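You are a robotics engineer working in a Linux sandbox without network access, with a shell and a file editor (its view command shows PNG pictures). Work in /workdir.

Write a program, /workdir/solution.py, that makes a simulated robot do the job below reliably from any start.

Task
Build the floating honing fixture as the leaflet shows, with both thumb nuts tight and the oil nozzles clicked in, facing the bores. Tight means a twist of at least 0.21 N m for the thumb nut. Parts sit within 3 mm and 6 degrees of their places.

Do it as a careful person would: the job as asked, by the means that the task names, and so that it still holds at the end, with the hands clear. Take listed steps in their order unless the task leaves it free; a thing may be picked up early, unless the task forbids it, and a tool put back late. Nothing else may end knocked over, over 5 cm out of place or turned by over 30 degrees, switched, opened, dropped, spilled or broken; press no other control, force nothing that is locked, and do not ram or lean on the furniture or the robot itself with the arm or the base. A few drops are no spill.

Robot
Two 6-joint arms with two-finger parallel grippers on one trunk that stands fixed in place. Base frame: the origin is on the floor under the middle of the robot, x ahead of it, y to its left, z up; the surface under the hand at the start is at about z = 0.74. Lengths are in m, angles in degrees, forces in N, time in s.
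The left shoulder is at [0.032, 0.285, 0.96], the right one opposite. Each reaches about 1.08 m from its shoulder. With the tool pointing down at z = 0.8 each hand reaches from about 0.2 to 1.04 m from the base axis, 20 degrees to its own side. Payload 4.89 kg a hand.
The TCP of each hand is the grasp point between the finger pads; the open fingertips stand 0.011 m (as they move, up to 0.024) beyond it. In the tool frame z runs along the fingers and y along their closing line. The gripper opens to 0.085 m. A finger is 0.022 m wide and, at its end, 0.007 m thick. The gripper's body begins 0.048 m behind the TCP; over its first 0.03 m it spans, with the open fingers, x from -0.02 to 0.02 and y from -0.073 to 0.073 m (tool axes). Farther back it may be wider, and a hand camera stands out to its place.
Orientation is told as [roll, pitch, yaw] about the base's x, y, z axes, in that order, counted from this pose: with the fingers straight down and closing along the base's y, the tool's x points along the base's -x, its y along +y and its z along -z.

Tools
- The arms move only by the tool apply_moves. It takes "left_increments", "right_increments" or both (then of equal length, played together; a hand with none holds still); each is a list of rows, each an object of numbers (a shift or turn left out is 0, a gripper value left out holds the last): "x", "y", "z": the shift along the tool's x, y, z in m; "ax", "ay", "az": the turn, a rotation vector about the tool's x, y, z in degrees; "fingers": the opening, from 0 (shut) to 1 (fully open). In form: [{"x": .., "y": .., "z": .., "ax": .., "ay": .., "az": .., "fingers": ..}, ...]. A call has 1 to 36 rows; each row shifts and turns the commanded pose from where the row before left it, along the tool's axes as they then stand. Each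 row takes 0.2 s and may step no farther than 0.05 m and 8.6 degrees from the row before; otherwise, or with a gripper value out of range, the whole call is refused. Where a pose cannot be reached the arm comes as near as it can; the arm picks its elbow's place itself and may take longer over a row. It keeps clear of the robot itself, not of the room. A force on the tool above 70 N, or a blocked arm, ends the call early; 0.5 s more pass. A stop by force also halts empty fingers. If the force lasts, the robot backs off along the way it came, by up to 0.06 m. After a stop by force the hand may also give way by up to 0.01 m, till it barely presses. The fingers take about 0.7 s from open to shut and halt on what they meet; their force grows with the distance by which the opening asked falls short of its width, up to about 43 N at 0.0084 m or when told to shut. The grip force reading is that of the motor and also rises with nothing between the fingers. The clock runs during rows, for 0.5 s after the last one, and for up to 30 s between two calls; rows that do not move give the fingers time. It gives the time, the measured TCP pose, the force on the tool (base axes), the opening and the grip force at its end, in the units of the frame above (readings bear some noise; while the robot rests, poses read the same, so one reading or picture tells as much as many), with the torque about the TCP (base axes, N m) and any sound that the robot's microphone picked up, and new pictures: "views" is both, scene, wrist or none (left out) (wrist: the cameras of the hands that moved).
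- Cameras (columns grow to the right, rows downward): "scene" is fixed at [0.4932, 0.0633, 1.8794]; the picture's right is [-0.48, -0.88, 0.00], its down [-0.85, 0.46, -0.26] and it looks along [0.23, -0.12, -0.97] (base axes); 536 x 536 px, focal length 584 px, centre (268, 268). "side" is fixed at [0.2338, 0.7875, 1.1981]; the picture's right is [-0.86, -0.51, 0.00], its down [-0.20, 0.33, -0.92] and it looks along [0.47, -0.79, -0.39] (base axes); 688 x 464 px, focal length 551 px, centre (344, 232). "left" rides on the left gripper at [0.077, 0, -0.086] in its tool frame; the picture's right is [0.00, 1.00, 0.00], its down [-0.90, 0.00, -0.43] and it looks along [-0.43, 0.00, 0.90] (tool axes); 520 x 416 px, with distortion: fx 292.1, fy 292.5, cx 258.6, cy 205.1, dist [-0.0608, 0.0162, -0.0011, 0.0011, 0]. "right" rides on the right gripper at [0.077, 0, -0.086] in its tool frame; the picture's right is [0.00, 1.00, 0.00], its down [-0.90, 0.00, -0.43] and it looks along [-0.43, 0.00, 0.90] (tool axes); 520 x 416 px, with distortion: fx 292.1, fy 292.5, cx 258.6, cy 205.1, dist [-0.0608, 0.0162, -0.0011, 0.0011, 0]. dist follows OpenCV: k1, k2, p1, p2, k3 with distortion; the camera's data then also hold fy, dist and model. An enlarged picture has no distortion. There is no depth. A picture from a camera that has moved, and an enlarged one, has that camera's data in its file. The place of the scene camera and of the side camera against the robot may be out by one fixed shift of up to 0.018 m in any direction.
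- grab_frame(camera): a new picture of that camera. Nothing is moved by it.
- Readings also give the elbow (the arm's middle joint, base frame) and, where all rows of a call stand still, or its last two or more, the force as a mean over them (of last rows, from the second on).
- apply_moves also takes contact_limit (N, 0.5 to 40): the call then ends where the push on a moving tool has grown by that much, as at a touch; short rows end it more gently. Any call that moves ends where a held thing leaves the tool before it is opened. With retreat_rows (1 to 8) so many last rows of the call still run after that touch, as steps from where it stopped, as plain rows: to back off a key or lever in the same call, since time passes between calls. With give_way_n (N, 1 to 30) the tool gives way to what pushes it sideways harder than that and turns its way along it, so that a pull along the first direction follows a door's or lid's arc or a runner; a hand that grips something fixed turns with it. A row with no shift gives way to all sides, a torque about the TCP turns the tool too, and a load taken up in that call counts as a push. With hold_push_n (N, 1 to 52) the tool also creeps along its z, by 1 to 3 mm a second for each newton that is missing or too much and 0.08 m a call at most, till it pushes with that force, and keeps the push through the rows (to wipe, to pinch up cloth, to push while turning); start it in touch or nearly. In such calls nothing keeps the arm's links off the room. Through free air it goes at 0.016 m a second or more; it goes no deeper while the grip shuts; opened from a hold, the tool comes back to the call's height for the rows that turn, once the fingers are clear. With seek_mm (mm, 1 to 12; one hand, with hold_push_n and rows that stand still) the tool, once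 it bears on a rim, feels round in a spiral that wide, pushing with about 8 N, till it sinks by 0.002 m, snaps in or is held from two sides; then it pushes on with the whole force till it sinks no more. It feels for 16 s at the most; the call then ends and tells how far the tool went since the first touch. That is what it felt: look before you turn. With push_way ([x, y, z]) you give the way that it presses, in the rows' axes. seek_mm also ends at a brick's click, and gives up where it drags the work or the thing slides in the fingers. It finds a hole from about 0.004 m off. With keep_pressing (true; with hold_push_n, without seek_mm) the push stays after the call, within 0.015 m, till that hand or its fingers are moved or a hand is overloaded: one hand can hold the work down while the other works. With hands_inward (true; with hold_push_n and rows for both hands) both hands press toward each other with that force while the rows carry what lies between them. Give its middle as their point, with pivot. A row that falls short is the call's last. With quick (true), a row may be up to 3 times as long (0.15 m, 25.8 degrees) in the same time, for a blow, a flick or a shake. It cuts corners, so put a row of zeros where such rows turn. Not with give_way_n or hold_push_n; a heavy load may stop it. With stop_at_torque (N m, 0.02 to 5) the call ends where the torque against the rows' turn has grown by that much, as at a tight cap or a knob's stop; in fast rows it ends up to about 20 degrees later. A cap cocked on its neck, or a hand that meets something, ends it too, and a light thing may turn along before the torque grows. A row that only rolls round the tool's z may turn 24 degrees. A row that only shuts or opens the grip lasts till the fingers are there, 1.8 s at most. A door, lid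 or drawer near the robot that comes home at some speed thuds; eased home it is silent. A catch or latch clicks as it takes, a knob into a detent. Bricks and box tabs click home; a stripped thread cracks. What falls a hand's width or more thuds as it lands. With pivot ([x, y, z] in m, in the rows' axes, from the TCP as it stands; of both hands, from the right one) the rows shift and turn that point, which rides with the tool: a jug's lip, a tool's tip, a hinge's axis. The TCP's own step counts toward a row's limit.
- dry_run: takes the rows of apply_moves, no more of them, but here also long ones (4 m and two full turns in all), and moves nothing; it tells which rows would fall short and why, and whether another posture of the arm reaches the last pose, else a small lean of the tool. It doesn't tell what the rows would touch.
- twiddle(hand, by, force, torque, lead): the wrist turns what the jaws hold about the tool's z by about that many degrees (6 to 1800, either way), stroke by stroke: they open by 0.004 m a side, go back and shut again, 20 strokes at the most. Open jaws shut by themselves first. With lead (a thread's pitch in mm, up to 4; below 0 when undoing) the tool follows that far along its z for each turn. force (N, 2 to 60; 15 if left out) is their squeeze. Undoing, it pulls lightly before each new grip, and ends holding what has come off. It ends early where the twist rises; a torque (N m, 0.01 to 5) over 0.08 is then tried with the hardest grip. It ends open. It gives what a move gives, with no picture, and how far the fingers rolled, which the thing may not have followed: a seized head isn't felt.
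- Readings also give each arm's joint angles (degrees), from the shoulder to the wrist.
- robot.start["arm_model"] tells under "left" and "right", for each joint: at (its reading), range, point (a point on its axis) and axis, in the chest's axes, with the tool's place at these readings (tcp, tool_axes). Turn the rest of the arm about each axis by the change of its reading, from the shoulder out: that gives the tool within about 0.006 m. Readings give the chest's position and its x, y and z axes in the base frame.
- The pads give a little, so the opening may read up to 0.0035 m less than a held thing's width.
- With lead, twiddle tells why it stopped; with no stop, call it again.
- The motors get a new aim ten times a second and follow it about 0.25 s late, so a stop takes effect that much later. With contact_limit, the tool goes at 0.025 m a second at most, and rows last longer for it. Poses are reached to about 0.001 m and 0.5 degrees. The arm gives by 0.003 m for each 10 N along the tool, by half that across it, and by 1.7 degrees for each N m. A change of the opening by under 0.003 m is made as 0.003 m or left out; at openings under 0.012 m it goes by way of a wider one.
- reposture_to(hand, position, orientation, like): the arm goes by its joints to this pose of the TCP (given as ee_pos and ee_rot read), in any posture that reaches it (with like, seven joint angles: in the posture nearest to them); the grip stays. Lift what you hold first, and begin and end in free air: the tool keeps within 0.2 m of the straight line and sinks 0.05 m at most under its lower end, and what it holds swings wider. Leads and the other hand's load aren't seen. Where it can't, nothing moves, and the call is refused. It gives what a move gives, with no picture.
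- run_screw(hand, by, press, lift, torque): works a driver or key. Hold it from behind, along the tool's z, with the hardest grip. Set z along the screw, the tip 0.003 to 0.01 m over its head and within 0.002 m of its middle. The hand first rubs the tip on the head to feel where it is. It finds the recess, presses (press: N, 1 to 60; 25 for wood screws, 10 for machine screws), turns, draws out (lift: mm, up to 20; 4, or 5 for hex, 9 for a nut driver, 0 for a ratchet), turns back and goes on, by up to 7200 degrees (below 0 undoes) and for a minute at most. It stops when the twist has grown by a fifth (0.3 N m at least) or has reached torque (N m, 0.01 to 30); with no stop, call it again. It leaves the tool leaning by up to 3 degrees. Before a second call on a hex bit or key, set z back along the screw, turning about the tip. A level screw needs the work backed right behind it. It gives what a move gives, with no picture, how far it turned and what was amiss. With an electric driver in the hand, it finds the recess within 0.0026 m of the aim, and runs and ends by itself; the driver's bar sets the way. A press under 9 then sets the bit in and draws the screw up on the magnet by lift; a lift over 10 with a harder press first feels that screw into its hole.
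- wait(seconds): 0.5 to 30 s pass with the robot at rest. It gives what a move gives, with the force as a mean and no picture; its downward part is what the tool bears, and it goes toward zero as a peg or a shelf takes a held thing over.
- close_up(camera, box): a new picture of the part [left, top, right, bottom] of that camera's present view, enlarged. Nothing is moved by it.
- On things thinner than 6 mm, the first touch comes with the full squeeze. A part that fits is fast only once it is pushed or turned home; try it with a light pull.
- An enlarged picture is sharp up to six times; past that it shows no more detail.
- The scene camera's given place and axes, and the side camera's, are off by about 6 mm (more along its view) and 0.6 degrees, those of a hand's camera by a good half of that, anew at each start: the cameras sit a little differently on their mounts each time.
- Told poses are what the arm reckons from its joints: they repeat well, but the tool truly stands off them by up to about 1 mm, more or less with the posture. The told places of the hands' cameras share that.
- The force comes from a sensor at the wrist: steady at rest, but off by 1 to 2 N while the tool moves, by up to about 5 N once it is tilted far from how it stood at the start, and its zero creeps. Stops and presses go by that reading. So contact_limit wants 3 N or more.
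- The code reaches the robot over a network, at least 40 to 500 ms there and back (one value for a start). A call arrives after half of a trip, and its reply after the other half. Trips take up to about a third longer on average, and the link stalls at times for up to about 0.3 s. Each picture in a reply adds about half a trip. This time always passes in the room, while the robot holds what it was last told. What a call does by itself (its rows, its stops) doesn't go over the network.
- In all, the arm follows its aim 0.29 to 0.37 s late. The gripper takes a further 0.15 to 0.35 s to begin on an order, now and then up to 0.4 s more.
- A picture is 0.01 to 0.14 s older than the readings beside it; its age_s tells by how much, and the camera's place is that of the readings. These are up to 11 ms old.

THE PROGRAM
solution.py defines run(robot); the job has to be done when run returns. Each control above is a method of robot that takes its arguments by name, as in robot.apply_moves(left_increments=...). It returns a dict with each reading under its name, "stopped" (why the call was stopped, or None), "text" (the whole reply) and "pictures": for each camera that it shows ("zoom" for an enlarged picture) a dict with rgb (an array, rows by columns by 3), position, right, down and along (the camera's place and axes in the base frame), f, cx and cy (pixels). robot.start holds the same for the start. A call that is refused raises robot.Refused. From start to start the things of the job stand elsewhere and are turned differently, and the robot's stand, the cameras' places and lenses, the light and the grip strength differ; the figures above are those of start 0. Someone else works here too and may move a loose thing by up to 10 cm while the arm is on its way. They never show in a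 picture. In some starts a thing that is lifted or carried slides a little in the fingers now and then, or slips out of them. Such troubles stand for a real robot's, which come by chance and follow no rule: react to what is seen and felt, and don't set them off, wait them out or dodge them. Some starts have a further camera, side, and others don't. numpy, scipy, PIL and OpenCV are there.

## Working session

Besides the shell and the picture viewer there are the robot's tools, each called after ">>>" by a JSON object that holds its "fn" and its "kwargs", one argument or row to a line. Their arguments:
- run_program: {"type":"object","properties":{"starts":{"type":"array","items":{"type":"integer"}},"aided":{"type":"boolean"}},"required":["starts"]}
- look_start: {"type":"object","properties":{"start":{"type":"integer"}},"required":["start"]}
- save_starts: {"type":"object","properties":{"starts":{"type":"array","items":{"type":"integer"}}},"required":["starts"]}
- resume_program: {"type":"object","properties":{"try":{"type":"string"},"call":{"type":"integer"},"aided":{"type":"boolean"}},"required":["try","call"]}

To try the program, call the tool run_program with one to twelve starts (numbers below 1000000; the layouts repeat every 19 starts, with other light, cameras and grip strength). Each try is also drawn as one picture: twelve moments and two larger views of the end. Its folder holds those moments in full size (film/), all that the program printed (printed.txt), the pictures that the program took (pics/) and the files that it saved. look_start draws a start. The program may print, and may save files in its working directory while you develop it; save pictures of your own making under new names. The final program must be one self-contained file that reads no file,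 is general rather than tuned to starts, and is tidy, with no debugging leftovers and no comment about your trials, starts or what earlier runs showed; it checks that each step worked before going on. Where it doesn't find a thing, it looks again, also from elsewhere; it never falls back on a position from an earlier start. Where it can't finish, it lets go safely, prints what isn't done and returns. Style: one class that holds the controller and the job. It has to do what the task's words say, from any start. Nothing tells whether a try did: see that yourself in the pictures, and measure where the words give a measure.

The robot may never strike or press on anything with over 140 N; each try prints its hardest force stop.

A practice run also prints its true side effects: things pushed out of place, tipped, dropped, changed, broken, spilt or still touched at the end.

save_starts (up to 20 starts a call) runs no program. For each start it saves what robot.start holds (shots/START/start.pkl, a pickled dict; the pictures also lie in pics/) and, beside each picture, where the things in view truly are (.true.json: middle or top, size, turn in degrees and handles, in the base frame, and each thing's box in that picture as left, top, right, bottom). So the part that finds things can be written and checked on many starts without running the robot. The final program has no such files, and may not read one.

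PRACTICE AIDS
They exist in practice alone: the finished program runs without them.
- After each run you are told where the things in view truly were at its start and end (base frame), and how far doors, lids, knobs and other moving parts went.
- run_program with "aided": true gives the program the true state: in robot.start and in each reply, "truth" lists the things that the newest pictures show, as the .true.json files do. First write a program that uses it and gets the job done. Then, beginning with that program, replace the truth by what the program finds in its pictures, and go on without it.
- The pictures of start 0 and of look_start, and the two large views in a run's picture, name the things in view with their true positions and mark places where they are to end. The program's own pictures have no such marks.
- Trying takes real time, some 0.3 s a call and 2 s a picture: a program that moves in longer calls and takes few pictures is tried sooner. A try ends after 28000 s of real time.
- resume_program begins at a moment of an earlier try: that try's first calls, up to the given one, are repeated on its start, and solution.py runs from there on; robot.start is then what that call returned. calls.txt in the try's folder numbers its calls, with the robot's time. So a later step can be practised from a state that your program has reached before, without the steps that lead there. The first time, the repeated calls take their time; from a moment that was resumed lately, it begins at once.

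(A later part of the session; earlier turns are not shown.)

```bash
cd /workdir && cat src/4_planning.py
```

```text
# ---------------------------------------------------------------------------------------------
# What the arms and hands can do
# ---------------------------------------------------------------------------------------------

HANDS = ("left", "right")
FULL_OPENING = 85.3
DOWN = spin(Y, 180)
UPPER_ARM, FOREARM, WRIST_OFFSET, WRIST_LINK, HAND_LENGTH = 425.0, 392.0, 134.0, 100.0, 242.0
LONGEST_STRETCH, WIDEST_ROLL = 812.0, 169.0
BELLY = np.vstack([-46 * Z, 24 * spokes(6) - 40 * Z, 42 * spokes(10) - 22 * Z])
MAP_CORNER, MAP_SIZE = np.array([200, -900]), (1800, 1200)


def tip_reach(width):
    """How far the fingertips stand beyond the TCP; they swing on links."""
    return np.sqrt(57.5 ** 2 - (width / 2 - 5.7) ** 2) - 33


def hand_solids(width, opening):
    """The fingers, as they sweep from an opening to a width, and the rest of the hand."""
    tip, inner, outer = tip_reach(width), width / 2, opening / 2
    sides = [np.eye(4), spin(Z, 180)]
    fingers = [box((-11, inner, tip - 8), (11, outer + 7.5, tip), side) for side in sides]
    fingers += [box((-11, inner, tip - 46), (11, outer + 14.5, tip_reach(opening) - 7), side) for side in sides]
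    body = [box((-20, inner, -60), (20, outer + 35, tip - 42), side) for side in sides]
    body += [box((-20, -75, -105), (20, 75, -48)), tube(0, 42, -HAND_LENGTH - 50, -100),
             box((-52, -20, -124), (-28, 20, -85)), box((30, -22, -125), (106, 22, -86))]
    return fingers, body


@lru_cache(maxsize=None)
def hand_clouds(width, opening):
    fingers, body = hand_solids(width, opening)
    return shell(fingers, 4.0), shell(body, 14.0)


def posture(shoulder, tool):
    """How the arm stands for a tool pose: its swivel, its stretch, the last joint's roll, its joints."""
    wrist = tool[:3, 3] - HAND_LENGTH * tool[:3, 2]
    offset = np.sign(shoulder[1]) * WRIST_OFFSET
    radius = max(norm((wrist - shoulder)[:2]), WRIST_OFFSET)
    swivel = heading(wrist - shoulder) + np.degrees(np.arcsin(offset / radius))
    normal = spin(Z, swivel)[:3, 1]
    link = unit(np.cross(tool[:3, 2], normal))
    knuckle = wrist - WRIST_LINK * link
    reach = knuckle + offset * normal - shoulder
    stretch = norm(reach)
    ahead = (UPPER_ARM ** 2 - FOREARM ** 2 + stretch ** 2) / (2 * stretch)
    aloft = np.sqrt(max(UPPER_ARM ** 2 - ahead ** 2, 0))
    elbow = shoulder + (ahead * reach + aloft * np.cross(reach, normal)) / stretch
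    roll = np.degrees(np.arctan2(link @ tool[:3, 1], -link @ tool[:3, 0]))
    return Record(swivel=swivel, stretch=stretch, roll=roll, joints=np.array([elbow, shoulder + reach, knuckle, wrist]))


def arm_cloud(arm):
    """The undersides of the forearm and the wrist."""
    elbow, cuff, knuckle, wrist = arm.joints
    spans = [(elbow, cuff, 16), (cuff, knuckle, 6), (knuckle + 0.5 * (knuckle - wrist), wrist, 7)]
    return (np.vstack([np.linspace(*span) for span in spans])[:, None] + BELLY).reshape(-1, 3)


def strain(shoulder, tool):
    """A cost for the posture of the arm; infinite where the arm cannot or should not stand so."""
    arm = posture(shoulder, tool)
    if not 300 < arm.stretch < LONGEST_STRETCH or abs(arm.roll) > WIDEST_ROLL or arm.joints[1:, 0].min() < 270:
        return np.inf
    return (max(arm.stretch - 720, 0) / 60) ** 2 + (max(arm.stretch - 798, 0) / 5) ** 2 + (arm.roll / 125) ** 6


def within_reach(shoulder, tool):
    """The tool pose, drawn in toward the shoulder as far as the arm needs."""
    for _ in range(30):
        arm = posture(shoulder, tool)
        excess = arm.stretch - LONGEST_STRETCH - 1
        if excess < 0:
            break
        tool = shifted(tool, -(excess + 0.5) * spin(Z, arm.swivel)[:3, 0])
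    return tool


def arc(shoulder, start, goal):
    """Poses from start to goal that turn the way which keeps the last joint within its range."""
    leans = [swing(-Z, pose[:3, 2]) for pose in (start, goal)]
    yaws = [heading((frame(turn=-lean) @ pose)[:3, 1]) - 90 for lean, pose in zip(leans, (start, goal))]
    first, last = posture(shoulder, start), posture(shoulder, goal)
    turn = last.swivel - first.swivel - last.roll + first.roll
    turn += wrapped(yaws[1] - yaws[0] - turn)
    count = 2 + int(max(norm(goal[:3, 3] - start[:3, 3]) / 30, (abs(turn) + norm(leans[1] - leans[0])) / 7.5))
    return [frame(at, lean) @ spin(Z, yaw) @ DOWN for at, lean, yaw in zip(
        np.linspace(start[:3, 3], goal[:3, 3], count), np.linspace(*leans, count),
        np.linspace(yaws[0], yaws[0] + turn, count))]


def map_cells(points):
    return points[..., :2] - MAP_CORNER


def relief(things, table):
    """Height maps, a millimetre a cell, of the things on the table, widened by three margins."""
    heights = np.full(MAP_SIZE, table, np.float32)
    for thing in things:
        cloud = cloud_of(thing)
        column, row = np.clip(np.rint(map_cells(cloud)).astype(int), 0, np.subtract(MAP_SIZE[::-1], 1)).T
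        np.maximum.at(heights, (row, column), cloud[:, 2].astype(np.float32))
    tight = cv2.dilate(heights, np.ones((3, 3)))
    easy = cv2.dilate(tight, cv2.getStructuringElement(cv2.MORPH_ELLIPSE, (5, 5)))
    return Record(tight=tight, easy=easy, wide=cv2.dilate(easy, cv2.getStructuringElement(cv2.MORPH_ELLIPSE, (13, 13))))


def heights_over(heights, points):
    return points[:, 2] - pixel_values(heights, map_cells(points), 0)


def clear_way(shoulder, way, load, heights):
    """The way, raised in gentle slopes where the load (a cloud in the tool frame) or the arm needs it."""
    for _ in range(2):
        way = [within_reach(shoulder, pose) for pose in way]
        clouds = [np.vstack([carry(pose, load), arm_cloud(posture(shoulder, pose))]) for pose in way]
        needs = [pose[2, 3] + 22 - heights_over(heights, cloud).min() for pose, cloud in zip(way, clouds)]
        apart = abs(np.arange(len(way)) - np.arange(len(way))[:, None])
        levels = np.max(needs - 16 * np.maximum(apart - 2, 0), axis=1)
        way = [shifted(pose, max(0, level - pose[2, 3]) * Z) for pose, level in zip(way, levels)]
    return [within_reach(shoulder, pose) for pose in way]


def hands_clear(between, width, other_width):
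    """Whether a second hand, at a pose in the first one's frame, can come and go along its axis."""
    solids = sum(hand_solids(width, width + 20), [])
    cloud = np.vstack(hand_clouds(other_width, other_width + 20))
    return all(distance(solids, carry(between, cloud - back * Z)).min() > 5 for back in (0, 40))


def access(shoulder, tool, width, ground, lift=40):
    """The cost of bringing the fingers down by lift to a tool pose, round a width, and their opening."""
    cost = max(strain(shoulder, tool), strain(shoulder, shifted(tool, lift * Z)))
    if cost < np.inf:
        for gap, heights, penalty in ((7, ground.easy, 0), (4.5, ground.easy, 0.7), (2.5, ground.tight, 4)):
            fingers, body = (carry(tool, cloud) for cloud in hand_clouds(width, width + 2 * gap))
            if heights_over(heights, fingers).min() > 0.3 and heights_over(ground.wide, body).min() > 4:
                room = heights_over(ground.wide, arm_cloud(posture(shoulder, tool))).min()
                return (cost + penalty + (room < 25) if room > 8 else np.inf), width + 2 * gap
    return np.inf, FULL_OPENING


# ---------------------------------------------------------------------------------------------
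# Grips: tool poses in a part's frame. Grips with the same key differ only by the part's symmetry.
# ---------------------------------------------------------------------------------------------

TILTS = (0, 10, 20, 30, 40, 50, -10, -20)
SYMMETRY = {"float ring": 180, "nest": 180, "bridge": 180, "nozzle": 360}
GRIP_HEIGHTS = {"guide sleeve": (3, 13.3), "float ring": (2,), "nest": (3,), "bushing": (3, 9.8),
                "spacer": (22, 30), "thumb nut": (7,)}


def grip_at(key, seat, azimuth, tilt, low, width, cost=0.0, slant=0, up=None):
    """The hand leans by tilt about its closing line, and by slant across it. The tips' lowest corner
    is at height low on the seat's z axis, or as far beside it as centres the pads. up is the way of
    the part that is to point upward when it is set down, if that is not as it lay."""
    tool, side = spin(Y, 180 + tilt), 1 if tilt >= 0 else -1
    corner = carry(tool, (-11 * side, 0, tip_reach(width))) - side * 11 * max(0, 1 - abs(tilt) / 45) * X
    low += (width / 2 + 10) * np.sin(np.radians(abs(slant)))
    pose = seat @ spin(Z, azimuth) @ turned_about(shifted(tool, low * Z - corner), slant * X, 7 * Z)
    cost += abs(tilt) / 15 + (tilt / 30) ** 2 + (tilt < 0) + (slant / 2.5) ** 2
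    return Record(key=(*key, slant), pose=pose, width=width, up=up, cost=cost)


@lru_cache(maxsize=None)
def dragging_grips():
    """Grips anywhere along the bridge; they need not bear its weight."""
    return [grip_at((tilt, y, end), spin(Z, end) @ frame(y * Y), 90, tilt, 1.3, 48, slant=slant)
            for end, y, tilt, slant in product((0, 180), spread(96, 16), TILTS, (0, 5, -5))]


@lru_cache(maxsize=None)
def standing_grips(kind):
    """Grips from above on a part that is the right way up."""
    if kind == "bridge":
        return [grip_at((tilt, y), spin(Z, end) @ frame(y * Y), 90, tilt, 2, 48, abs(y) / 12)
                for end, y, tilt in product((0, 180), (0, 12, -12, 24, -24, 36, -36), TILTS)]
    if kind == "nozzle":
        return [grip_at((tilt, azimuth), np.eye(4), azimuth, tilt, 69, 16)
                for azimuth, tilt in product((0, 180), (0, 10, 20, -10, -20))]
    shape = SHAPES[kind]
    return [grip_at((tilt, low, azimuth % SYMMETRY.get(kind, 15)), np.eye(4), azimuth, tilt, low, 2 * shape.radius,
                    max(0, 12 - shape.height + low) / 6)
            for azimuth, tilt, low in product(range(0, 360, 15), TILTS, GRIP_HEIGHTS[kind])]


def upright(pose):
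    return pose[2, 2] > 0.7


def lying_frame(pose, at, way):
    """The frame at a point of a part with x along a way of the part, y level and z upward."""
    seat, side = frame(at), unit(np.cross(pose[2, :3], way))
    seat[:3, :3] = np.column_stack([way, side, np.cross(way, side)])
    return seat


def lying_nozzle_grips(pose):
    """Grips on the stem; where there is no room for them, one on the spout."""
    grips = []
    for end, tilt in product((0, 180), TILTS):
        for at, slant in product((22, 30, 38, 46, 54, 62), (0, 6, -6, 10, -10)):
            stem = lying_frame(pose, at * Z, Z) @ frame(-7 * Z)
            grips.append(grip_at(("stem", tilt, at, end), stem, end, tilt, 1.3, 14, abs(at - 38) / 15, slant))
        if tilt <= 30 and abs(pose[2, 0]) < 0.4:
            spout = lying_frame(pose, (20, 0, 81), unit(X - pose[2, 0] * pose[2, :3])) @ frame(-4 * Z)
            if np.dot((spout @ spin(Z, end))[:3, 0], X) * tilt >= 0 or tilt == 10:
                grips.append(grip_at(("spout", tilt, end), spout, end, tilt, 1.3, 8, 25))
    return grips


def tumbled_grips(kind, pose):
    """Grips on a round part that has fallen over. The steep ones bring it a quarter turn nearer to
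    upright; the others, which cost more, only shift it."""
    shape, width = SHAPES[kind], 2 * SHAPES[kind].radius
    if pose[2, 2] < -0.7:
        seat, azimuths = overturned(kind, np.eye(4)), range(0, 360, 15)
        grips = [grip_at((tilt, azimuth), seat, azimuth, tilt, 2, width, 20) for azimuth, tilt in product(azimuths, TILTS)]
        return grips + [grip_at(("turn", tilt, azimuth), seat, azimuth, tilt, 2, width,
                                up=np.sign(tilt) * (seat @ spin(Z, azimuth))[:3, 0])
                        for azimuth, tilt in product(azimuths, (50, -40))]
    seat = lying_frame(pose, shape.middle, Z)
    grips = [grip_at((tilt, end), seat, end, tilt, -min(8, shape.radius - 2), width, 20)
             for end, tilt in product((0, 180), TILTS)]
    seats = [spin(Z, heading(pose[2, :3]))]
    if kind not in ONE_WAY_UP:
        seats.append(overturned(kind, seats[0]))
    for seat, (end, tilt) in product(seats, ((0, 50), (180, -40))):
        raised = frame(max(0, 22 * np.cos(np.radians(tilt)) + 1.5 - shape.radius) * X)
        grips.append(grip_at(("turn", tilt), seat @ raised, end, tilt, max(2, shape.height / 2 - 9), width, up=seat[:3, 2]))
    return grips


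def grips_of(kind, pose):
    if upright(pose) or kind == "bridge":
        return standing_grips(kind)
    return lying_nozzle_grips(pose) if kind == "nozzle" else tumbled_grips(kind, pose)


def grip_options(shoulder, grips, pose, ground, lift=40, turn_cost=lambda tool: 0.0):
    """For each key of the grips, the cheapest one that the arm can make on a part at this pose."""
    options = {}
    for grip in grips:
        tool = pose @ grip.pose
        cost = grip.cost + turn_cost(tool)
        if tool[2, 2] < -0.55 and (grip.key not in options or cost < options[grip.key].cost):
            effort, opening = access(shoulder, tool, grip.width, ground, lift)
            if cost + effort < (options[grip.key].cost if grip.key in options else np.inf):
                options[grip.key] = Record(cost=cost + effort, tool=tool, opening=opening, grip=grip)
    return options


# ---------------------------------------------------------------------------------------------
# What is on the table. A thing is a Record of kind, pose and whether it is loose.
# ---------------------------------------------------------------------------------------------

PART_COUNTS = {"bridge": 1, "nozzle": 2, "float ring": 2, "guide sleeve": 2, "nest": 2, "bushing": 2,
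               "thumb nut": 2, "spacer": 2}


def solids_of(things):
    return [solid for thing in things for solid in placed(SHAPES[thing.kind].solids, thing.pose)]


def cloud_of(thing):
    return carry(thing.pose, SHAPES[thing.kind].cloud)


def centre_of(thing):
    return carry(thing.pose, SHAPES[thing.kind].middle)


def near(things, point, reach):
    return [thing for thing in things if norm(centre_of(thing) - point) < reach + SHAPES[thing.kind].extent]


def without(things, *dropped):
    return [thing for thing in things if not any(thing is other for other in dropped)]


def lies_on(upper, lower):
    """Whether the lower thing could not be lifted without the upper one."""
    solids, cloud = solids_of([lower]), cloud_of(upper)[::3]
    cloud = cloud[distance(solids, cloud) > 1.5]
    return sum((distance(solids, cloud - drop * Z) < -0.5).sum() for drop in (6, 12, 24, 48, 64, 80)) > 12


def floor_at(plate, point):
    """The height of the flat top under a point: the plate's or the table's."""
    x, y, _ = carry(inverse(plate.pose), point)
    return plate.pose[2, 3] - (0 if -45 < x < 70 and abs(y) < 125 else PLATE_HEIGHT)


def lies_flat(kind, pose, height):
    cloud = SHAPES[kind].cloud
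    return abs(carry(pose, cloud) - carry(levelled(kind, pose, height), cloud)).max() < 3.5


def lacking(things, kind):
    return PART_COUNTS[kind] - sum(thing.kind == kind for thing in things)


def work_area(table, step):
    return grid(range(420, 1200, step), range(-700, 701, step), (table,))


def find_surroundings(view, plate):
    """The bridge's rest, the nozzles' holder and the leaflet, as far as the view shows them."""
    table, yaw = plate.pose[2, 3] - PLATE_HEIGHT, heading(plate.pose[:3, 0])
    area = work_area(table, 6)
    boards = search(SHAPES["leaflet"], [spin(Z, yaw + turn) for turn in spread(15, 3)], area[area[:, 0] > 850],
                    view, 7.0, [10, 10, 1, 0.5, 3, 4])
    things = [Record(kind="leaflet", pose=board.pose @ frame(-4 * X), loose=False)
              for board in boards[:1] if board.merit > 0.4]
    for kind, radius in (("rest", 20), ("holder", 12)):
        area = work_area(table, 4)
        area = area[heights_over(relief([plate] + things, table).wide, area) > -1]
        fits = search(SHAPES[kind], [spin(Z, yaw)], spots_of(view, GREY, area, radius, 0.6), view, 5.0,
                      [8, 8, 1, 0.3, 0.3, 4], 3)
        things += [Record(kind=kind, pose=found.pose, loose=False) for found in fits[:1] if found.merit > 0.35]
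    return things


def bench_area(view, table):
    """Points, 2 mm apart, on as much of the bench top as the view shows."""
    area = work_area(table, 2)
    wood = has_colour(view, area, WOOD).reshape(len(np.unique(area[:, 0])), -1).astype(np.uint8)
    wood = cv2.morphologyEx(wood, cv2.MORPH_OPEN, np.ones((5, 5)))
    inside = np.zeros_like(wood)
    for outline in sorted(cv2.findContours(wood, cv2.RETR_EXTERNAL, cv2.CHAIN_APPROX_SIMPLE)[0], key=cv2.contourArea)[-1:]:
        cv2.fillConvexPoly(inside, cv2.convexHull(outline), 1)
    return area[cv2.erode(inside, np.ones((13, 13))).ravel() > 0]


def find_loose_parts(view, known, table, doubts=()):
    """The parts in a view that the known things do not account for, the plainest first. doubts are
    earlier finds that a closer look did not bear out."""
    things, hand = list(known), view.blockers
    fixed = [thing for thing in known if not thing.loose]
    area, heights = bench_area(view, table), relief(fixed, table).tight
    area[:, 2] -= heights_over(cv2.morphologyEx(heights, cv2.MORPH_OPEN, np.ones((17, 17))), area)
    for board in (thing for thing in known if thing.kind == "leaflet"):
        behind, beside = carry(inverse(board.pose), area)[:, :2].T
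        area = area[(behind < -10) | (abs(beside) > 220)]
    view.blockers = hand + solids_of(fixed)
    claim(view, [(SHAPES[thing.kind], thing.pose) for thing in fixed], 1.5)
    for (tumbled, least), kind in product(((False, 0.62), (True, 0.47)), PART_COUNTS):
        if not lacking(things, kind) or not len(area):
            continue
        shape, finds = SHAPES[kind], []
        view.blockers = hand + solids_of(thing for thing in things if thing.kind in ("bridge", "leaflet"))
        for found in find_parts(kind, view, area, tumbled):
            cloud, centre = carry(found.pose, shape.cloud), carry(found.pose, shape.middle)
            lying = not upright(found.pose)
            ray, floor = centre - view.pose[:3, 3], floor_at(known[0], centre) if kind == "nozzle" and lying else table
            pose = shifted(found.pose, ray * max(0, floor - cloud[:, 2].min()) / ray[2])
            aloft = np.mean(pixel_values(heights, map_cells(cloud), 0) > table + 1) > 0.25
            doubted = sum(old.kind == kind and norm(centre_of(old) - centre) < 15 for old in doubts)
            doubt = 0.12 * (doubted + (aloft and shape.colour == GREY)) + 0.06 * (lying and kind != "nozzle") + (found.sight < 0.3)
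            finds.append((doubt, found, Record(kind=kind, pose=pose, loose=True, moves=0)))
        for doubt, found, part in sorted(finds, key=lambda each: each[0] - each[1].merit):
            shared = np.mean(distance(solids_of(near(things, centre_of(part), 120)), cloud_of(part)) < 1)
            part.merit = judge(shape, found.pose, [view])["merit"] - doubt
            if lacking(things, kind) and shared < 0.3 and part.merit > least:
                things.append(part)
                blank(view, cloud_of(part), shape)
    return things[len(known):]


# ---------------------------------------------------------------------------------------------
# The leaflet's steps. depth: how far a part goes in after it meets the work. rest: how far above
# its seat it may come to rest when it has gone in. play: how far off its top may then seem to be.
# ---------------------------------------------------------------------------------------------


def step_of(x, y, z, depth, rest=3.0, play=2.8, yaw=0):
    places = [frame((x, side, z), yaw * Z) for side in sorted({y, -y})]
    return Record(places=places, depth=depth, rest=rest, play=play)


STEPS = {
    "guide sleeve": step_of(0, BORE_Y, -12, depth=12),
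    "float ring": step_of(0, BORE_Y, 0, depth=7),
    "nest": step_of(0, BORE_Y, 12, depth=4),
    "bushing": step_of(0, BORE_Y, 22, depth=8),
    "spacer": step_of(0, STUD_Y, 0, depth=STUD_HEIGHT, rest=5.0),
    "bridge": step_of(0, 0, 43, depth=STUD_HEIGHT - 43),
    "thumb nut": step_of(0, STUD_Y, 55, depth=STUD_HEIGHT - 55, rest=9.3),
    "nozzle": step_of(NOZZLE_X, BORE_Y, -10, depth=10, rest=7.7, play=5.0, yaw=180),
}


def twins(kind, pose):
    """The poses in which a part looks as it does in this one."""
    return [pose @ spin(Z, turn) for turn in range(0, 360, SYMMETRY.get(kind, 15))]


def overturned(kind, pose):
    return pose @ frame(SHAPES[kind].height * Z, 180 * X)


def levelled(kind, pose, height, up=None):
    """The part as it would lie on a flat top at that height: with the least turn, or that way up."""
    shape, now = SHAPES[kind], pose[2, :3]
    if up is None:
        ups = [side[2, :3] for side in NOZZLE_SIDES] if kind == "nozzle" else [Z, -Z, unit(now * (1, 1, 0))]
        up = max(ups, key=now.dot)
    pose = turned_about(pose, swing(pose[:3, :3] @ up, Z), carry(pose, shape.middle))
    return shifted(pose, (height - carry(pose, shape.cloud)[:, 2].min()) * Z)


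def turned_to_match(kind, pose, view):
    """The pose, turned about the part's axis as its tabs, marks or spout show."""
    shape, eye = SHAPES[kind], carry(inverse(pose), view.pose[:3, 3])
    if kind == "nozzle" and eye[2] > 92 + 2 * abs(eye[1]):
        return turn_to_spout(pose, view)
    if kind in ("float ring", "nest") and abs(pose[2, 2]) > 0.7:
        return fit(shape, turn_to_marks(shape, pose, view), [view], [1, 1, 0.5, 1, 1, 3], 0.6).pose
    return frame(pose[:3, 3], swing(Z, pose[:3, 2])) if upright(pose) and kind not in SYMMETRY else pose


def side_up(kind, found, view, floor):
    """The fit of a part whose two faces differ, overturned if the view bears that out better."""
    shape, fits = SHAPES[kind], []
    for pose in (found.pose, overturned(kind, found.pose)):
        pose = turned_to_match(kind, fit(shape, pose, [view], [2, 2, 3, 3, 3, 1], 2.0).pose, view)
        fits.append(fit(shape, pose, [view], [1] * 6, 0.8))
        gap = abs(carry(fits[-1].pose, shape.cloud)[:, 2].min() - floor)
        fits[-1].odds = fits[-1].merit + 0.05 * upright(pose) - 0.015 * min(gap, 4)
    return max(fits, key=lambda each: each.odds)


def settled(kind, found, view, floor):
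    """A part's pose from its fit in a close view: flat on the floor, unless the view speaks against that."""
    if kind in ONE_WAY_UP and abs(found.pose[2, 2]) > 0.7:
        found = side_up(kind, found, view, floor)
    flat = fit(SHAPES[kind], levelled(kind, found.pose, floor), [view], [3, 3, 0.05, 0.05, 0.05, 2], 2.5, np.eye(4))
    if lies_flat(kind, found.pose, floor) or flat.merit > found.merit - 0.12:
        return levelled(kind, turned_to_match(kind, flat.pose, view), floor)
    return turned_to_match(kind, found.pose, view)
```

```bash
cd /workdir && sed -n 1,380p src/5_job.py
```

```text
# ---------------------------------------------------------------------------------------------
# The controller and the job. A step that goes wrong raises RuntimeError and is tried again.
# ---------------------------------------------------------------------------------------------

HOVER = 60.0
TABLE_GUESS = 740.0
NUT_TORQUE, NUT_PITCH, NUT_RUN = 0.3, 1.25, 2200
TRIES = 7


def plan_of(cost, hand, part, pick, place=None, drag=None):
    """What to do next with a part: bring it to a place, drag it that way, or else set it aside."""
    return Record(cost=cost, hand=hand, part=part, pick=pick, place=place, drag=drag)


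class FixtureBuilder:
    def __init__(self, robot):
        self.robot = robot
        self.readings = dict(robot.start)
        self.lenses = robot.start["pictures"]
        self.shoulders = {hand: self.shoulder_of(hand) for hand in HANDS}
        self.mounts = {hand: inverse(self.tool(hand)) @ told_pose(self.lenses[hand]) for hand in HANDS}
        self.corrections = {camera: np.eye(4) for camera in self.lenses}
        self.woods = {camera: wood_chroma(picture["rgb"]) for camera, picture in self.lenses.items()}
        self.holds = dict.fromkeys(HANDS)
        self.plate = None
        self.plate_poses = {}
        self.things = []
        self.doubts = []
        self.table = TABLE_GUESS

    # ---- Moving -------------------------------------------------------------------------------

    def shoulder_of(self, hand):
        points = self.readings["arm_model"][hand]["point"]
        local = np.array([points[0][0], points[0][1], points[1][2]])
        return 1000 * (self.readings["chest position"] + local @ np.array(self.readings["chest axes"]))

    def tool(self, hand):
        pose = frame(1000 * np.array(self.readings[hand + "_ee_pos"]))
        pose[:3, :3] = Rotation.from_euler("xyz", self.readings[hand + "_ee_rot"], degrees=True).as_matrix()
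        return pose @ DOWN

    def opening(self, hand):
        return 1000 * self.readings[hand + "_opening"]

    def call(self, control, **arguments):
        """Runs a control of the robot, notes its readings and sees that nothing has left the fingers."""
        try:
            self.readings.update(getattr(self.robot, control)(**arguments))
        except self.robot.Refused as refusal:
            raise RuntimeError(f"{control} was refused: {refusal}") from refusal
        for hand, hold in self.holds.items():
            if hold and self.opening(hand) < hold.width - 6:
                self.holds[hand] = None
                raise RuntimeError(f"the {hold.part.kind} has slipped out of the {hand} hand")
        return self.readings["stopped"]

    def play(self, hand, rows, **options):
        """Plays rows till they end or are stopped; tells why they were stopped."""
        for first in range(0, len(rows), 36):
            stopped = self.call("apply_moves", **{hand + "_increments": rows[first:first + 36]}, **options)
            if stopped:
                return stopped
        return None

    def move(self, hand, *goals, stride=32.0, **options):
        rows, pose = [], self.tool(hand)
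        for goal in goals:
            way = inverse(pose) @ goal
            count = int(max(norm(way[:3, 3]) / stride, norm(turn_of(way)) / 8.3)) + 1
            turn = turn_of(way) / count
            for index in range(count):
                shift = way[:3, 3] @ frame(turn=index * turn)[:3, :3] / count / 1000
                rows.append(dict(zip(("x", "y", "z", "ax", "ay", "az"), map(float, (*shift, *turn)))))
            pose = goal
        return self.play(hand, rows, **options)

    def miss(self, hand, goal):
        """How far the tool is off a pose, a degree counting as two millimetres."""
        way = inverse(self.tool(hand)) @ goal
        return max(norm(way[:3, 3]), 2 * norm(turn_of(way)))

    def reach(self, hand, *goals, within=3.0, **options):
        """Moves through free air and sees that the last pose is reached."""
        stopped = self.move(hand, *goals, **options)
        for _ in range(2):
            if not stopped and self.miss(hand, goals[-1]) > within:
                stopped = self.move(hand, goals[-1], **options)
        if stopped or self.miss(hand, goals[-1]) > 6:
            raise RuntimeError(f"the {hand} hand did not get through: {stopped or 'out of reach'}")

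    def rise(self, hand, height):
        self.reach(hand, within_reach(self.shoulders[hand], shifted(self.tool(hand), height * Z)), stride=15)

    def set_opening(self, hand, opening):
        """Waits till the fingers, which may be slow to begin, are there or squeeze something."""
        if abs(self.opening(hand) - opening) > 2:
            before = self.opening(hand)
            self.play(hand, [{"fingers": float(np.clip(opening / FULL_OPENING, 0, 1))}])
            for _ in range(4):
                squeezing = opening < self.opening(hand) < before - 0.5 and self.readings[hand + "_gripper_force"] > 20
                if squeezing or abs(self.opening(hand) - opening) < 2:
                    break
                self.call("wait", seconds=0.5)

    def travel(self, hand, goal):
        """Up, across and down to a pose, with the hand, its load and the arm clear of all things."""
        shoulder, hold, start = self.shoulders[hand], self.holds[hand], self.tool(hand)
        if self.miss(hand, goal) < 2:
            return
        if not self.holds[self.other(hand)]:
            self.park(self.other(hand))
        clouds = hand_clouds(hold.width, hold.width) if hold else hand_clouds(0, FULL_OPENING)
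        load = np.vstack([*clouds, carry(hold.grip, SHAPES[hold.part.kind].cloud[::5])] if hold else clouds)
        way = clear_way(shoulder, arc(shoulder, start, goal), load, self.ground().wide)
        if way[0][2, 3] > start[2, 3] + 3:
            self.reach(hand, way[0], within=6, stride=20)
        self.reach(hand, *way[1:], stride=45)
        goal = within_reach(shoulder, goal)
        if self.miss(hand, goal) > 3:
            self.reach(hand, goal, stride=20, contact_limit=12)

    @staticmethod
    def other(hand):
        return HANDS[hand == "left"]

    def park(self, hand):
        """Takes a hand to its own side, out of the other's way and out of the scene camera's."""
        shoulder, start = self.shoulders[hand], self.tool(hand)
        goal = frame(shoulder + (300, 130 * np.sign(shoulder[1]), 40)) @ DOWN
        if self.miss(hand, goal) > 20:
            way = [within_reach(shoulder, shifted(pose, max(0, self.table + 190 - pose[2, 3]) * Z))
                   for pose in arc(shoulder, start, goal)]
            self.reach(hand, way[0], within=6, stride=20)
            self.reach(hand, *way[1:], within=6, stride=45)

    # ---- Looking ------------------------------------------------------------------------------

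    def ground(self, *ignored):
        held = [hold.part for hold in self.holds.values() if hold]
        return relief(without(self.things, *ignored, *held), self.table)

    def close_up(self, camera, box_of_pixels):
        return self.robot.close_up(camera=camera, box=[int(edge) for edge in box_of_pixels])["pictures"]["zoom"]

    def scene_view(self):
        for hand in HANDS:
            self.park(hand)
        height, width = self.lenses["scene"]["rgb"].shape[:2]
        size = np.array([width, height]) // 3 + 2
        corners = product(*(np.linspace(0, end, 3).astype(int) for end in (width, height) - size))
        picture = mosaic([self.close_up("scene", (*corner, *(corner + size))) for corner in corners])
        return view_of(picture, told_pose(picture) @ self.corrections["scene"], self.woods["scene"])

    def hand_view(self, hand, points=None):
        """A view from a hand's camera, enlarged to the given points."""
        lens, tool = self.lenses[hand], self.tool(hand)
        size = np.array(lens["rgb"].shape[1::-1])
        low, span = np.zeros(2), size
        if points is not None:
            camera = Record(pose=tool @ self.mounts[hand], f=lens["f"], centre=np.array([lens["cx"], lens["cy"]]))
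            pixels = np.clip(project(camera, points), 0, size)
            span = size * np.clip(((np.ptp(pixels, axis=0) + 30) / size).max(), 0.2, 1)
            low = np.clip((pixels.min(0) + pixels.max(0) - span) / 2, 0, size - span)
        picture = self.close_up(hand, (*low, *(low + span)))
        opening = self.holds[hand].width if self.holds[hand] else self.opening(hand)
        fingers, body = hand_solids(opening, opening)
        return view_of(picture, told_pose(picture) @ self.corrections[hand], self.woods[hand],
                       placed(fingers + body[:3], tool))

    def look_down_at(self, hand, point, roll, offset):
        """A view with the hand upright, rolled against its arm, and the point at that offset from it."""
        shoulder = self.shoulders[hand]
        tool = frame(point, (posture(shoulder, frame(point) @ DOWN).swivel - roll) * Z) @ DOWN
        self.travel(hand, within_reach(shoulder, tool @ frame(-np.array(offset))))
        self.set_opening(hand, FULL_OPENING)
        return self.hand_view(hand)

    def touch_plate(self, hand):
        """The height at which this hand's fingertips meet the plate."""
        ground, shoulder = self.ground(), self.shoulders[hand]
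        spots = carry(self.plate.pose, grid((-30, 30), spread(75, 15)))
        yaw = heading(self.plate.pose[:3, 0])
        tools = [frame(spot + (tip_reach(0) + 2) * Z, yaw * Z) @ DOWN for spot in spots]
        tool = min(tools, key=lambda pose: access(shoulder, pose, 0, ground)[0] + 0.004 * abs(pose[1, 3] - spots[:, 1].mean()))
        self.travel(hand, shifted(tool, 25 * Z))
        self.set_opening(hand, 0)
        self.reach(hand, shifted(tool, 8 * Z), contact_limit=6)
        if not self.move(hand, shifted(tool, -14 * Z), stride=1.2, contact_limit=4):
            raise RuntimeError("the fingers did not meet the plate")
        height = self.tool(hand)[2, 3] - tip_reach(0)
        self.rise(hand, 30)
        return height

    def calibrate(self, hand):
        """Finds how the hand's camera sits, and where the plate is for this arm, from several views."""
        shape, views = SHAPES["plate"], []
        for roll, offset in ((-120, (20, 0, 150)), (0, (40, 90, 210)), (0, (40, -90, 210)), (120, (10, 0, 130))):
            views.append(self.look_down_at(hand, carry(self.plate.pose, 12 * X), roll, offset))
            views[-1].blockers += solids_of(thing for thing in self.things if thing.loose)
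        fits = [search(shape, [self.plate.pose], grid(spread(40, 2), spread(40, 2)), view, 3.0,
                       [5, 5, 20, 0.01, 0.01, 2], 1)[0] for view in views]
        self.move_world(frame(np.mean([found.pose[:3, 3] for found in fits], axis=0),
                              np.mean([heading(found.pose[:3, 0]) for found in fits]) * Z))
        pose = self.plate.pose.copy()
        pose[2, 3] = self.touch_plate(hand)
        result = fit(shape, pose, views, [5, 5, 0.01, 0.01, 0.01, 2], 4.0, mount_slack=[4, 4, 4, 0.6, 0.6, 0.6])
        if result.support < 0.6:
            raise RuntimeError(f"the {hand} camera does not show the plate clearly")
        self.corrections[hand] = self.corrections[hand] @ result.mount
        self.plate_poses[hand] = result.pose
        self.move_world(result.pose)

    def move_world(self, plate_pose):
        """Takes everything known along with a better measure of the plate."""
        change = plate_pose @ inverse(self.plate.pose)
        for thing in self.things:
            thing.pose = change @ thing.pose
        camera = told_pose(self.lenses["scene"])
        self.corrections["scene"] = inverse(camera) @ change @ camera @ self.corrections["scene"]
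        self.table = plate_pose[2, 3] - PLATE_HEIGHT

    def get_bearings(self):
        view = self.scene_view()
        plates = find_plate(view, self.table)
        if not plates or plates[0].merit < 0.5:
            raise RuntimeError("the base plate is not to be seen")
        found = plates[0].pose
        pose = frame((*found[:2, 3], self.table + PLATE_HEIGHT), heading(found[:3, 0]) * Z)
        change = pose @ inverse(found)
        view.pose = change @ view.pose
        fit(SHAPES["plate"], pose, [view], [0.01] * 6, 2.0, mount_slack=[5, 5, 5, 0.3, 0.3, 0.3])
        self.corrections["scene"] = inverse(told_pose(self.lenses["scene"])) @ view.pose
        self.plate = Record(kind="plate", pose=pose, loose=False)
        self.things = [self.plate] + find_surroundings(view, self.plate)
        self.things += find_loose_parts(view, self.things, self.table)
        for hand in HANDS:
            self.calibrate(hand)
        self.look_around()

    def survey(self):
        view = self.scene_view()
        self.things = [thing for thing in self.things if not thing.loose]
        self.things += find_loose_parts(view, self.things, self.table, self.doubts)
        self.look_around()

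    def covers(self):
        """The bridge, if it lies on top of something that it may hide."""
        return [part for part in self.loose("bridge") if not lies_flat("bridge", part.pose, self.table) and not part.moves]

    def look_around(self):
        """Looks with the hands' cameras for the parts that the scene camera does not show."""
        for hand, (x, y) in product(HANDS, ((780, 60), (780, 330), (620, 480), (520, 160))):
            if any(lacking(self.things, kind) for kind in PART_COUNTS) and not self.covers():
                view = self.look_down_at(hand, (x, np.sign(self.shoulders[hand][1]) * y, self.table), 0, (10, 0, 220))
                self.things += find_loose_parts(view, self.things, self.table)

    def part_view(self, hand, part):
        reach = SHAPES[part.kind].extent + 8
        view = self.hand_view(hand, np.vstack([centre_of(part) + reach * spokes(8), cloud_of(part)[::7]]))
        view.blockers += solids_of(near(without(self.things, part), centre_of(part), 60))
        return view

    def inspect(self, hand, part):
        """Measures a loose part closely with the hand's camera."""
        shape, view = SHAPES[part.kind], self.part_view(hand, part)
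        lowest = cloud_of(part)[:, 2].min()
        turns, lifts = (0,), (0,)
        if part.kind in ("bridge", "nozzle") or lowest > self.table + 3:
            lifts = [lift for lift in spread(15, 3) if lowest + lift > self.table - 4]
        if not upright(part.pose):
            turns = (0, -5, 5)
        poses = [turned_about(part.pose, turn * Z, centre_of(part)) for turn in turns]
        fits = search(shape, poses, grid(spread(14, 2), spread(14, 2), lifts), view, 2.0, [3, 3, 4, 6, 6, 6])
        fixed = solids_of(near([thing for thing in self.things if not thing.loose], centre_of(part), 60))
        fits = [found for found in fits if np.mean(distance(fixed, carry(found.pose, shape.cloud)) < 1) < 0.7]
        if not fits or fits[0].merit < 0.45:
            self.doubts.append(Record(kind=part.kind, pose=part.pose))
            raise RuntimeError(f"the {part.kind} is not where it was seen")
        floor = floor_at(self.plate, carry(fits[0].pose, shape.middle))
        part.pose = settled(part.kind, fits[0], view, floor)

    def inspect_seat(self, hand, part, place):
        """Sees that a part, which has just been let go, sits at its place; tells how far it is turned."""
        shape, seat = SHAPES[part.kind], self.plate_poses[hand] @ place
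        part.pose = seat
        view = self.part_view(hand, part)
        found = fit(shape, seat, [view], [2, 2, 1.5, 2, 2, 1], 2.0)
        part.pose = turned_to_match(part.kind, found.pose, view)
        way = inverse(seat) @ part.pose
        if found.merit < 0.45 or norm(way[:3, 3] * (1, 1, 0.8)) > STEPS[part.kind].play or angle_between(way[:3, 2], Z) > 5:
            raise RuntimeError(f"the {part.kind} does not sit right")
        return wrapped(heading(way[:3, 0]), SYMMETRY.get(part.kind, 1))

    def inspect_hold(self, hand, watcher=None):
        """Measures how the part sits in the fingers, as it may have slid; the other hand may watch."""
        hold, tool = self.holds[hand], self.tool(hand)
        shape, pose = SHAPES[hold.part.kind], tool @ hold.grip
        view = self.hand_view(watcher or hand, carry(pose, shape.cloud[::7]))
        if watcher:
            view.blockers += placed(sum(hand_solids(hold.width, hold.width), []), tool)
        pads = carry(tool, (tip_reach(hold.width) - 5) * Z)
        poses = [turned_about(pose, turn * tool[:3, 1], pads) for turn in spread(16, 4)]
        shifts = grid(spread(9, 1.5), spread(3, 1.5), spread(9, 1.5)) @ tool[:3, :3].T
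        roll = 10 if hold.part.kind == "nozzle" else 1.5
        fits = [fit(shape, pose, [view], [1, 1, 0.3, roll / 3, 1.5, 2], 1.0, tool)]
        fits += search(shape, poses, shifts, view, 1.5, [3, 2, 3, roll, 6, 3], 2, tool)
        best = max(fits, key=lambda found: found.merit + 0.05 * (found is fits[0]))
        if best.merit < 0.4:
            raise RuntimeError(f"the {hold.part.kind} sits askew in the {hand} hand")
        hold.grip = inverse(tool) @ (turned_to_match("nozzle", best.pose, view) if hold.part.kind == "nozzle" else best.pose)

    def inspect_plate(self, hand):
        """Measures the plate anew for this arm as it now stands."""
        view, hold = self.hand_view(hand), self.holds[hand]
        view.blockers += placed(SHAPES[hold.part.kind].solids, self.tool(hand) @ hold.grip)
        view.blockers += solids_of(near(without(self.things, self.plate, hold.part), self.plate.pose[:3, 3], 140))
        found = fit(SHAPES["plate"], self.plate_poses[hand], [view], [0.8, 0.8, 0.01, 0.01, 0.01, 0.1], 1.2)
        return found.pose if found.support > 0.5 else self.plate_poses[hand]

    # ---- Planning -----------------------------------------------------------------------------

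    def pick_options(self, hand, part, ground):
        tool = self.tool(hand)

        def turn_cost(pose):
            way = inverse(tool) @ shifted(pose, HOVER * Z)
            return min(norm(way[:3, 3]) / 30 + np.arccos(np.clip((np.trace(way) - 2) / 2, -1, 1)), 0.8)

        return grip_options(self.shoulders[hand], grips_of(part.kind, part.pose), part.pose, ground, 40, turn_cost)

    def loose(self, kind=None):
        return [thing for thing in self.things if thing.loose and kind in (None, thing.kind)]

    def plan_aside(self, part, patience=2):
        """The grip that moves a part to a free spot, or else one of the parts that are in its way."""
        others = sorted(near(without(self.loose(), part), centre_of(part), 150),
                        key=lambda other: distance(solids_of([other]), cloud_of(part)[::9]).min())
        covers = [other for other in others if lies_on(other, part)]
        ground = self.ground(part)
        plans = [plan_of(pick.cost + 7 * (1 + part.moves), hand, part, pick)
                 for hand in HANDS if not covers for pick in self.pick_options(hand, part, ground).values()]
        for other in (covers or others[:4]) if patience else ():
            if not plans and (covers or any(self.pick_options(hand, part, self.ground(part, other)) for hand in HANDS)):
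                plans = [Record(**{**vars(plan), "cost": plan.cost + 7}) for plan in self.plan_aside(other, patience - 1)]
        if not plans and not covers and part.kind == "bridge":
            plans = [plan for hand in HANDS for plan in self.plan_drags(hand, part, ground)]
        return sorted(plans, key=lambda plan: plan.cost)[:1]

    def plan_drags(self, hand, part, ground):
        """The clear ways to slide the bridge, where it cannot be lifted, over the table toward an arm."""
        shoulder, cloud, plans = self.shoulders[hand], cloud_of(part)[::7], []
        picks = grip_options(shoulder, dragging_grips(), part.pose, ground).values()
        for pick, way in product(sorted(picks, key=lambda each: each.cost)[:3], spokes(48)):
            for drag in np.arange(20, 241, 20)[:, None] * way:
                gain = norm(centre_of(part) - shoulder) - norm(centre_of(part) + drag - shoulder)
                if gain < 5 or heights_over(ground.easy, cloud + drag).min() < -2:
                    break
                if access(shoulder, shifted(pick.tool, drag), pick.grip.width, ground)[0] == np.inf:
                    break
                plans.append(plan_of(60 + pick.cost - gain / 8, hand, part, pick, drag=drag))
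        return plans

    def plan_direct(self, part, places):
        """The grips after which a part can go to one of the places without being set down."""
        ground, plans = self.ground(part), []
        if any(lies_on(other, part) for other in near(without(self.loose(), part), centre_of(part), 100)):
            return plans
        for hand in HANDS:
            picks = self.pick_options(hand, part, ground)
            for place in places if picks else ():
                lying = part.kind == "nozzle" and not upright(part.pose)
                puts = self.put_options(self.other(hand) if lying else hand, part.kind, place, ground)
                if lying:
                    keys = [key for key in picks if key[0] == "stem" and abs(key[1]) <= 20 and 30 <= key[2] <= 46 and not key[-1]]
                    meetings = [(picks[key], self.meeting(hand, inverse(picks[key].grip.pose), 14, puts)) for key in keys]
                    pairs = [(pick, meeting.cost / 2) for pick, meeting in meetings if meeting]
```

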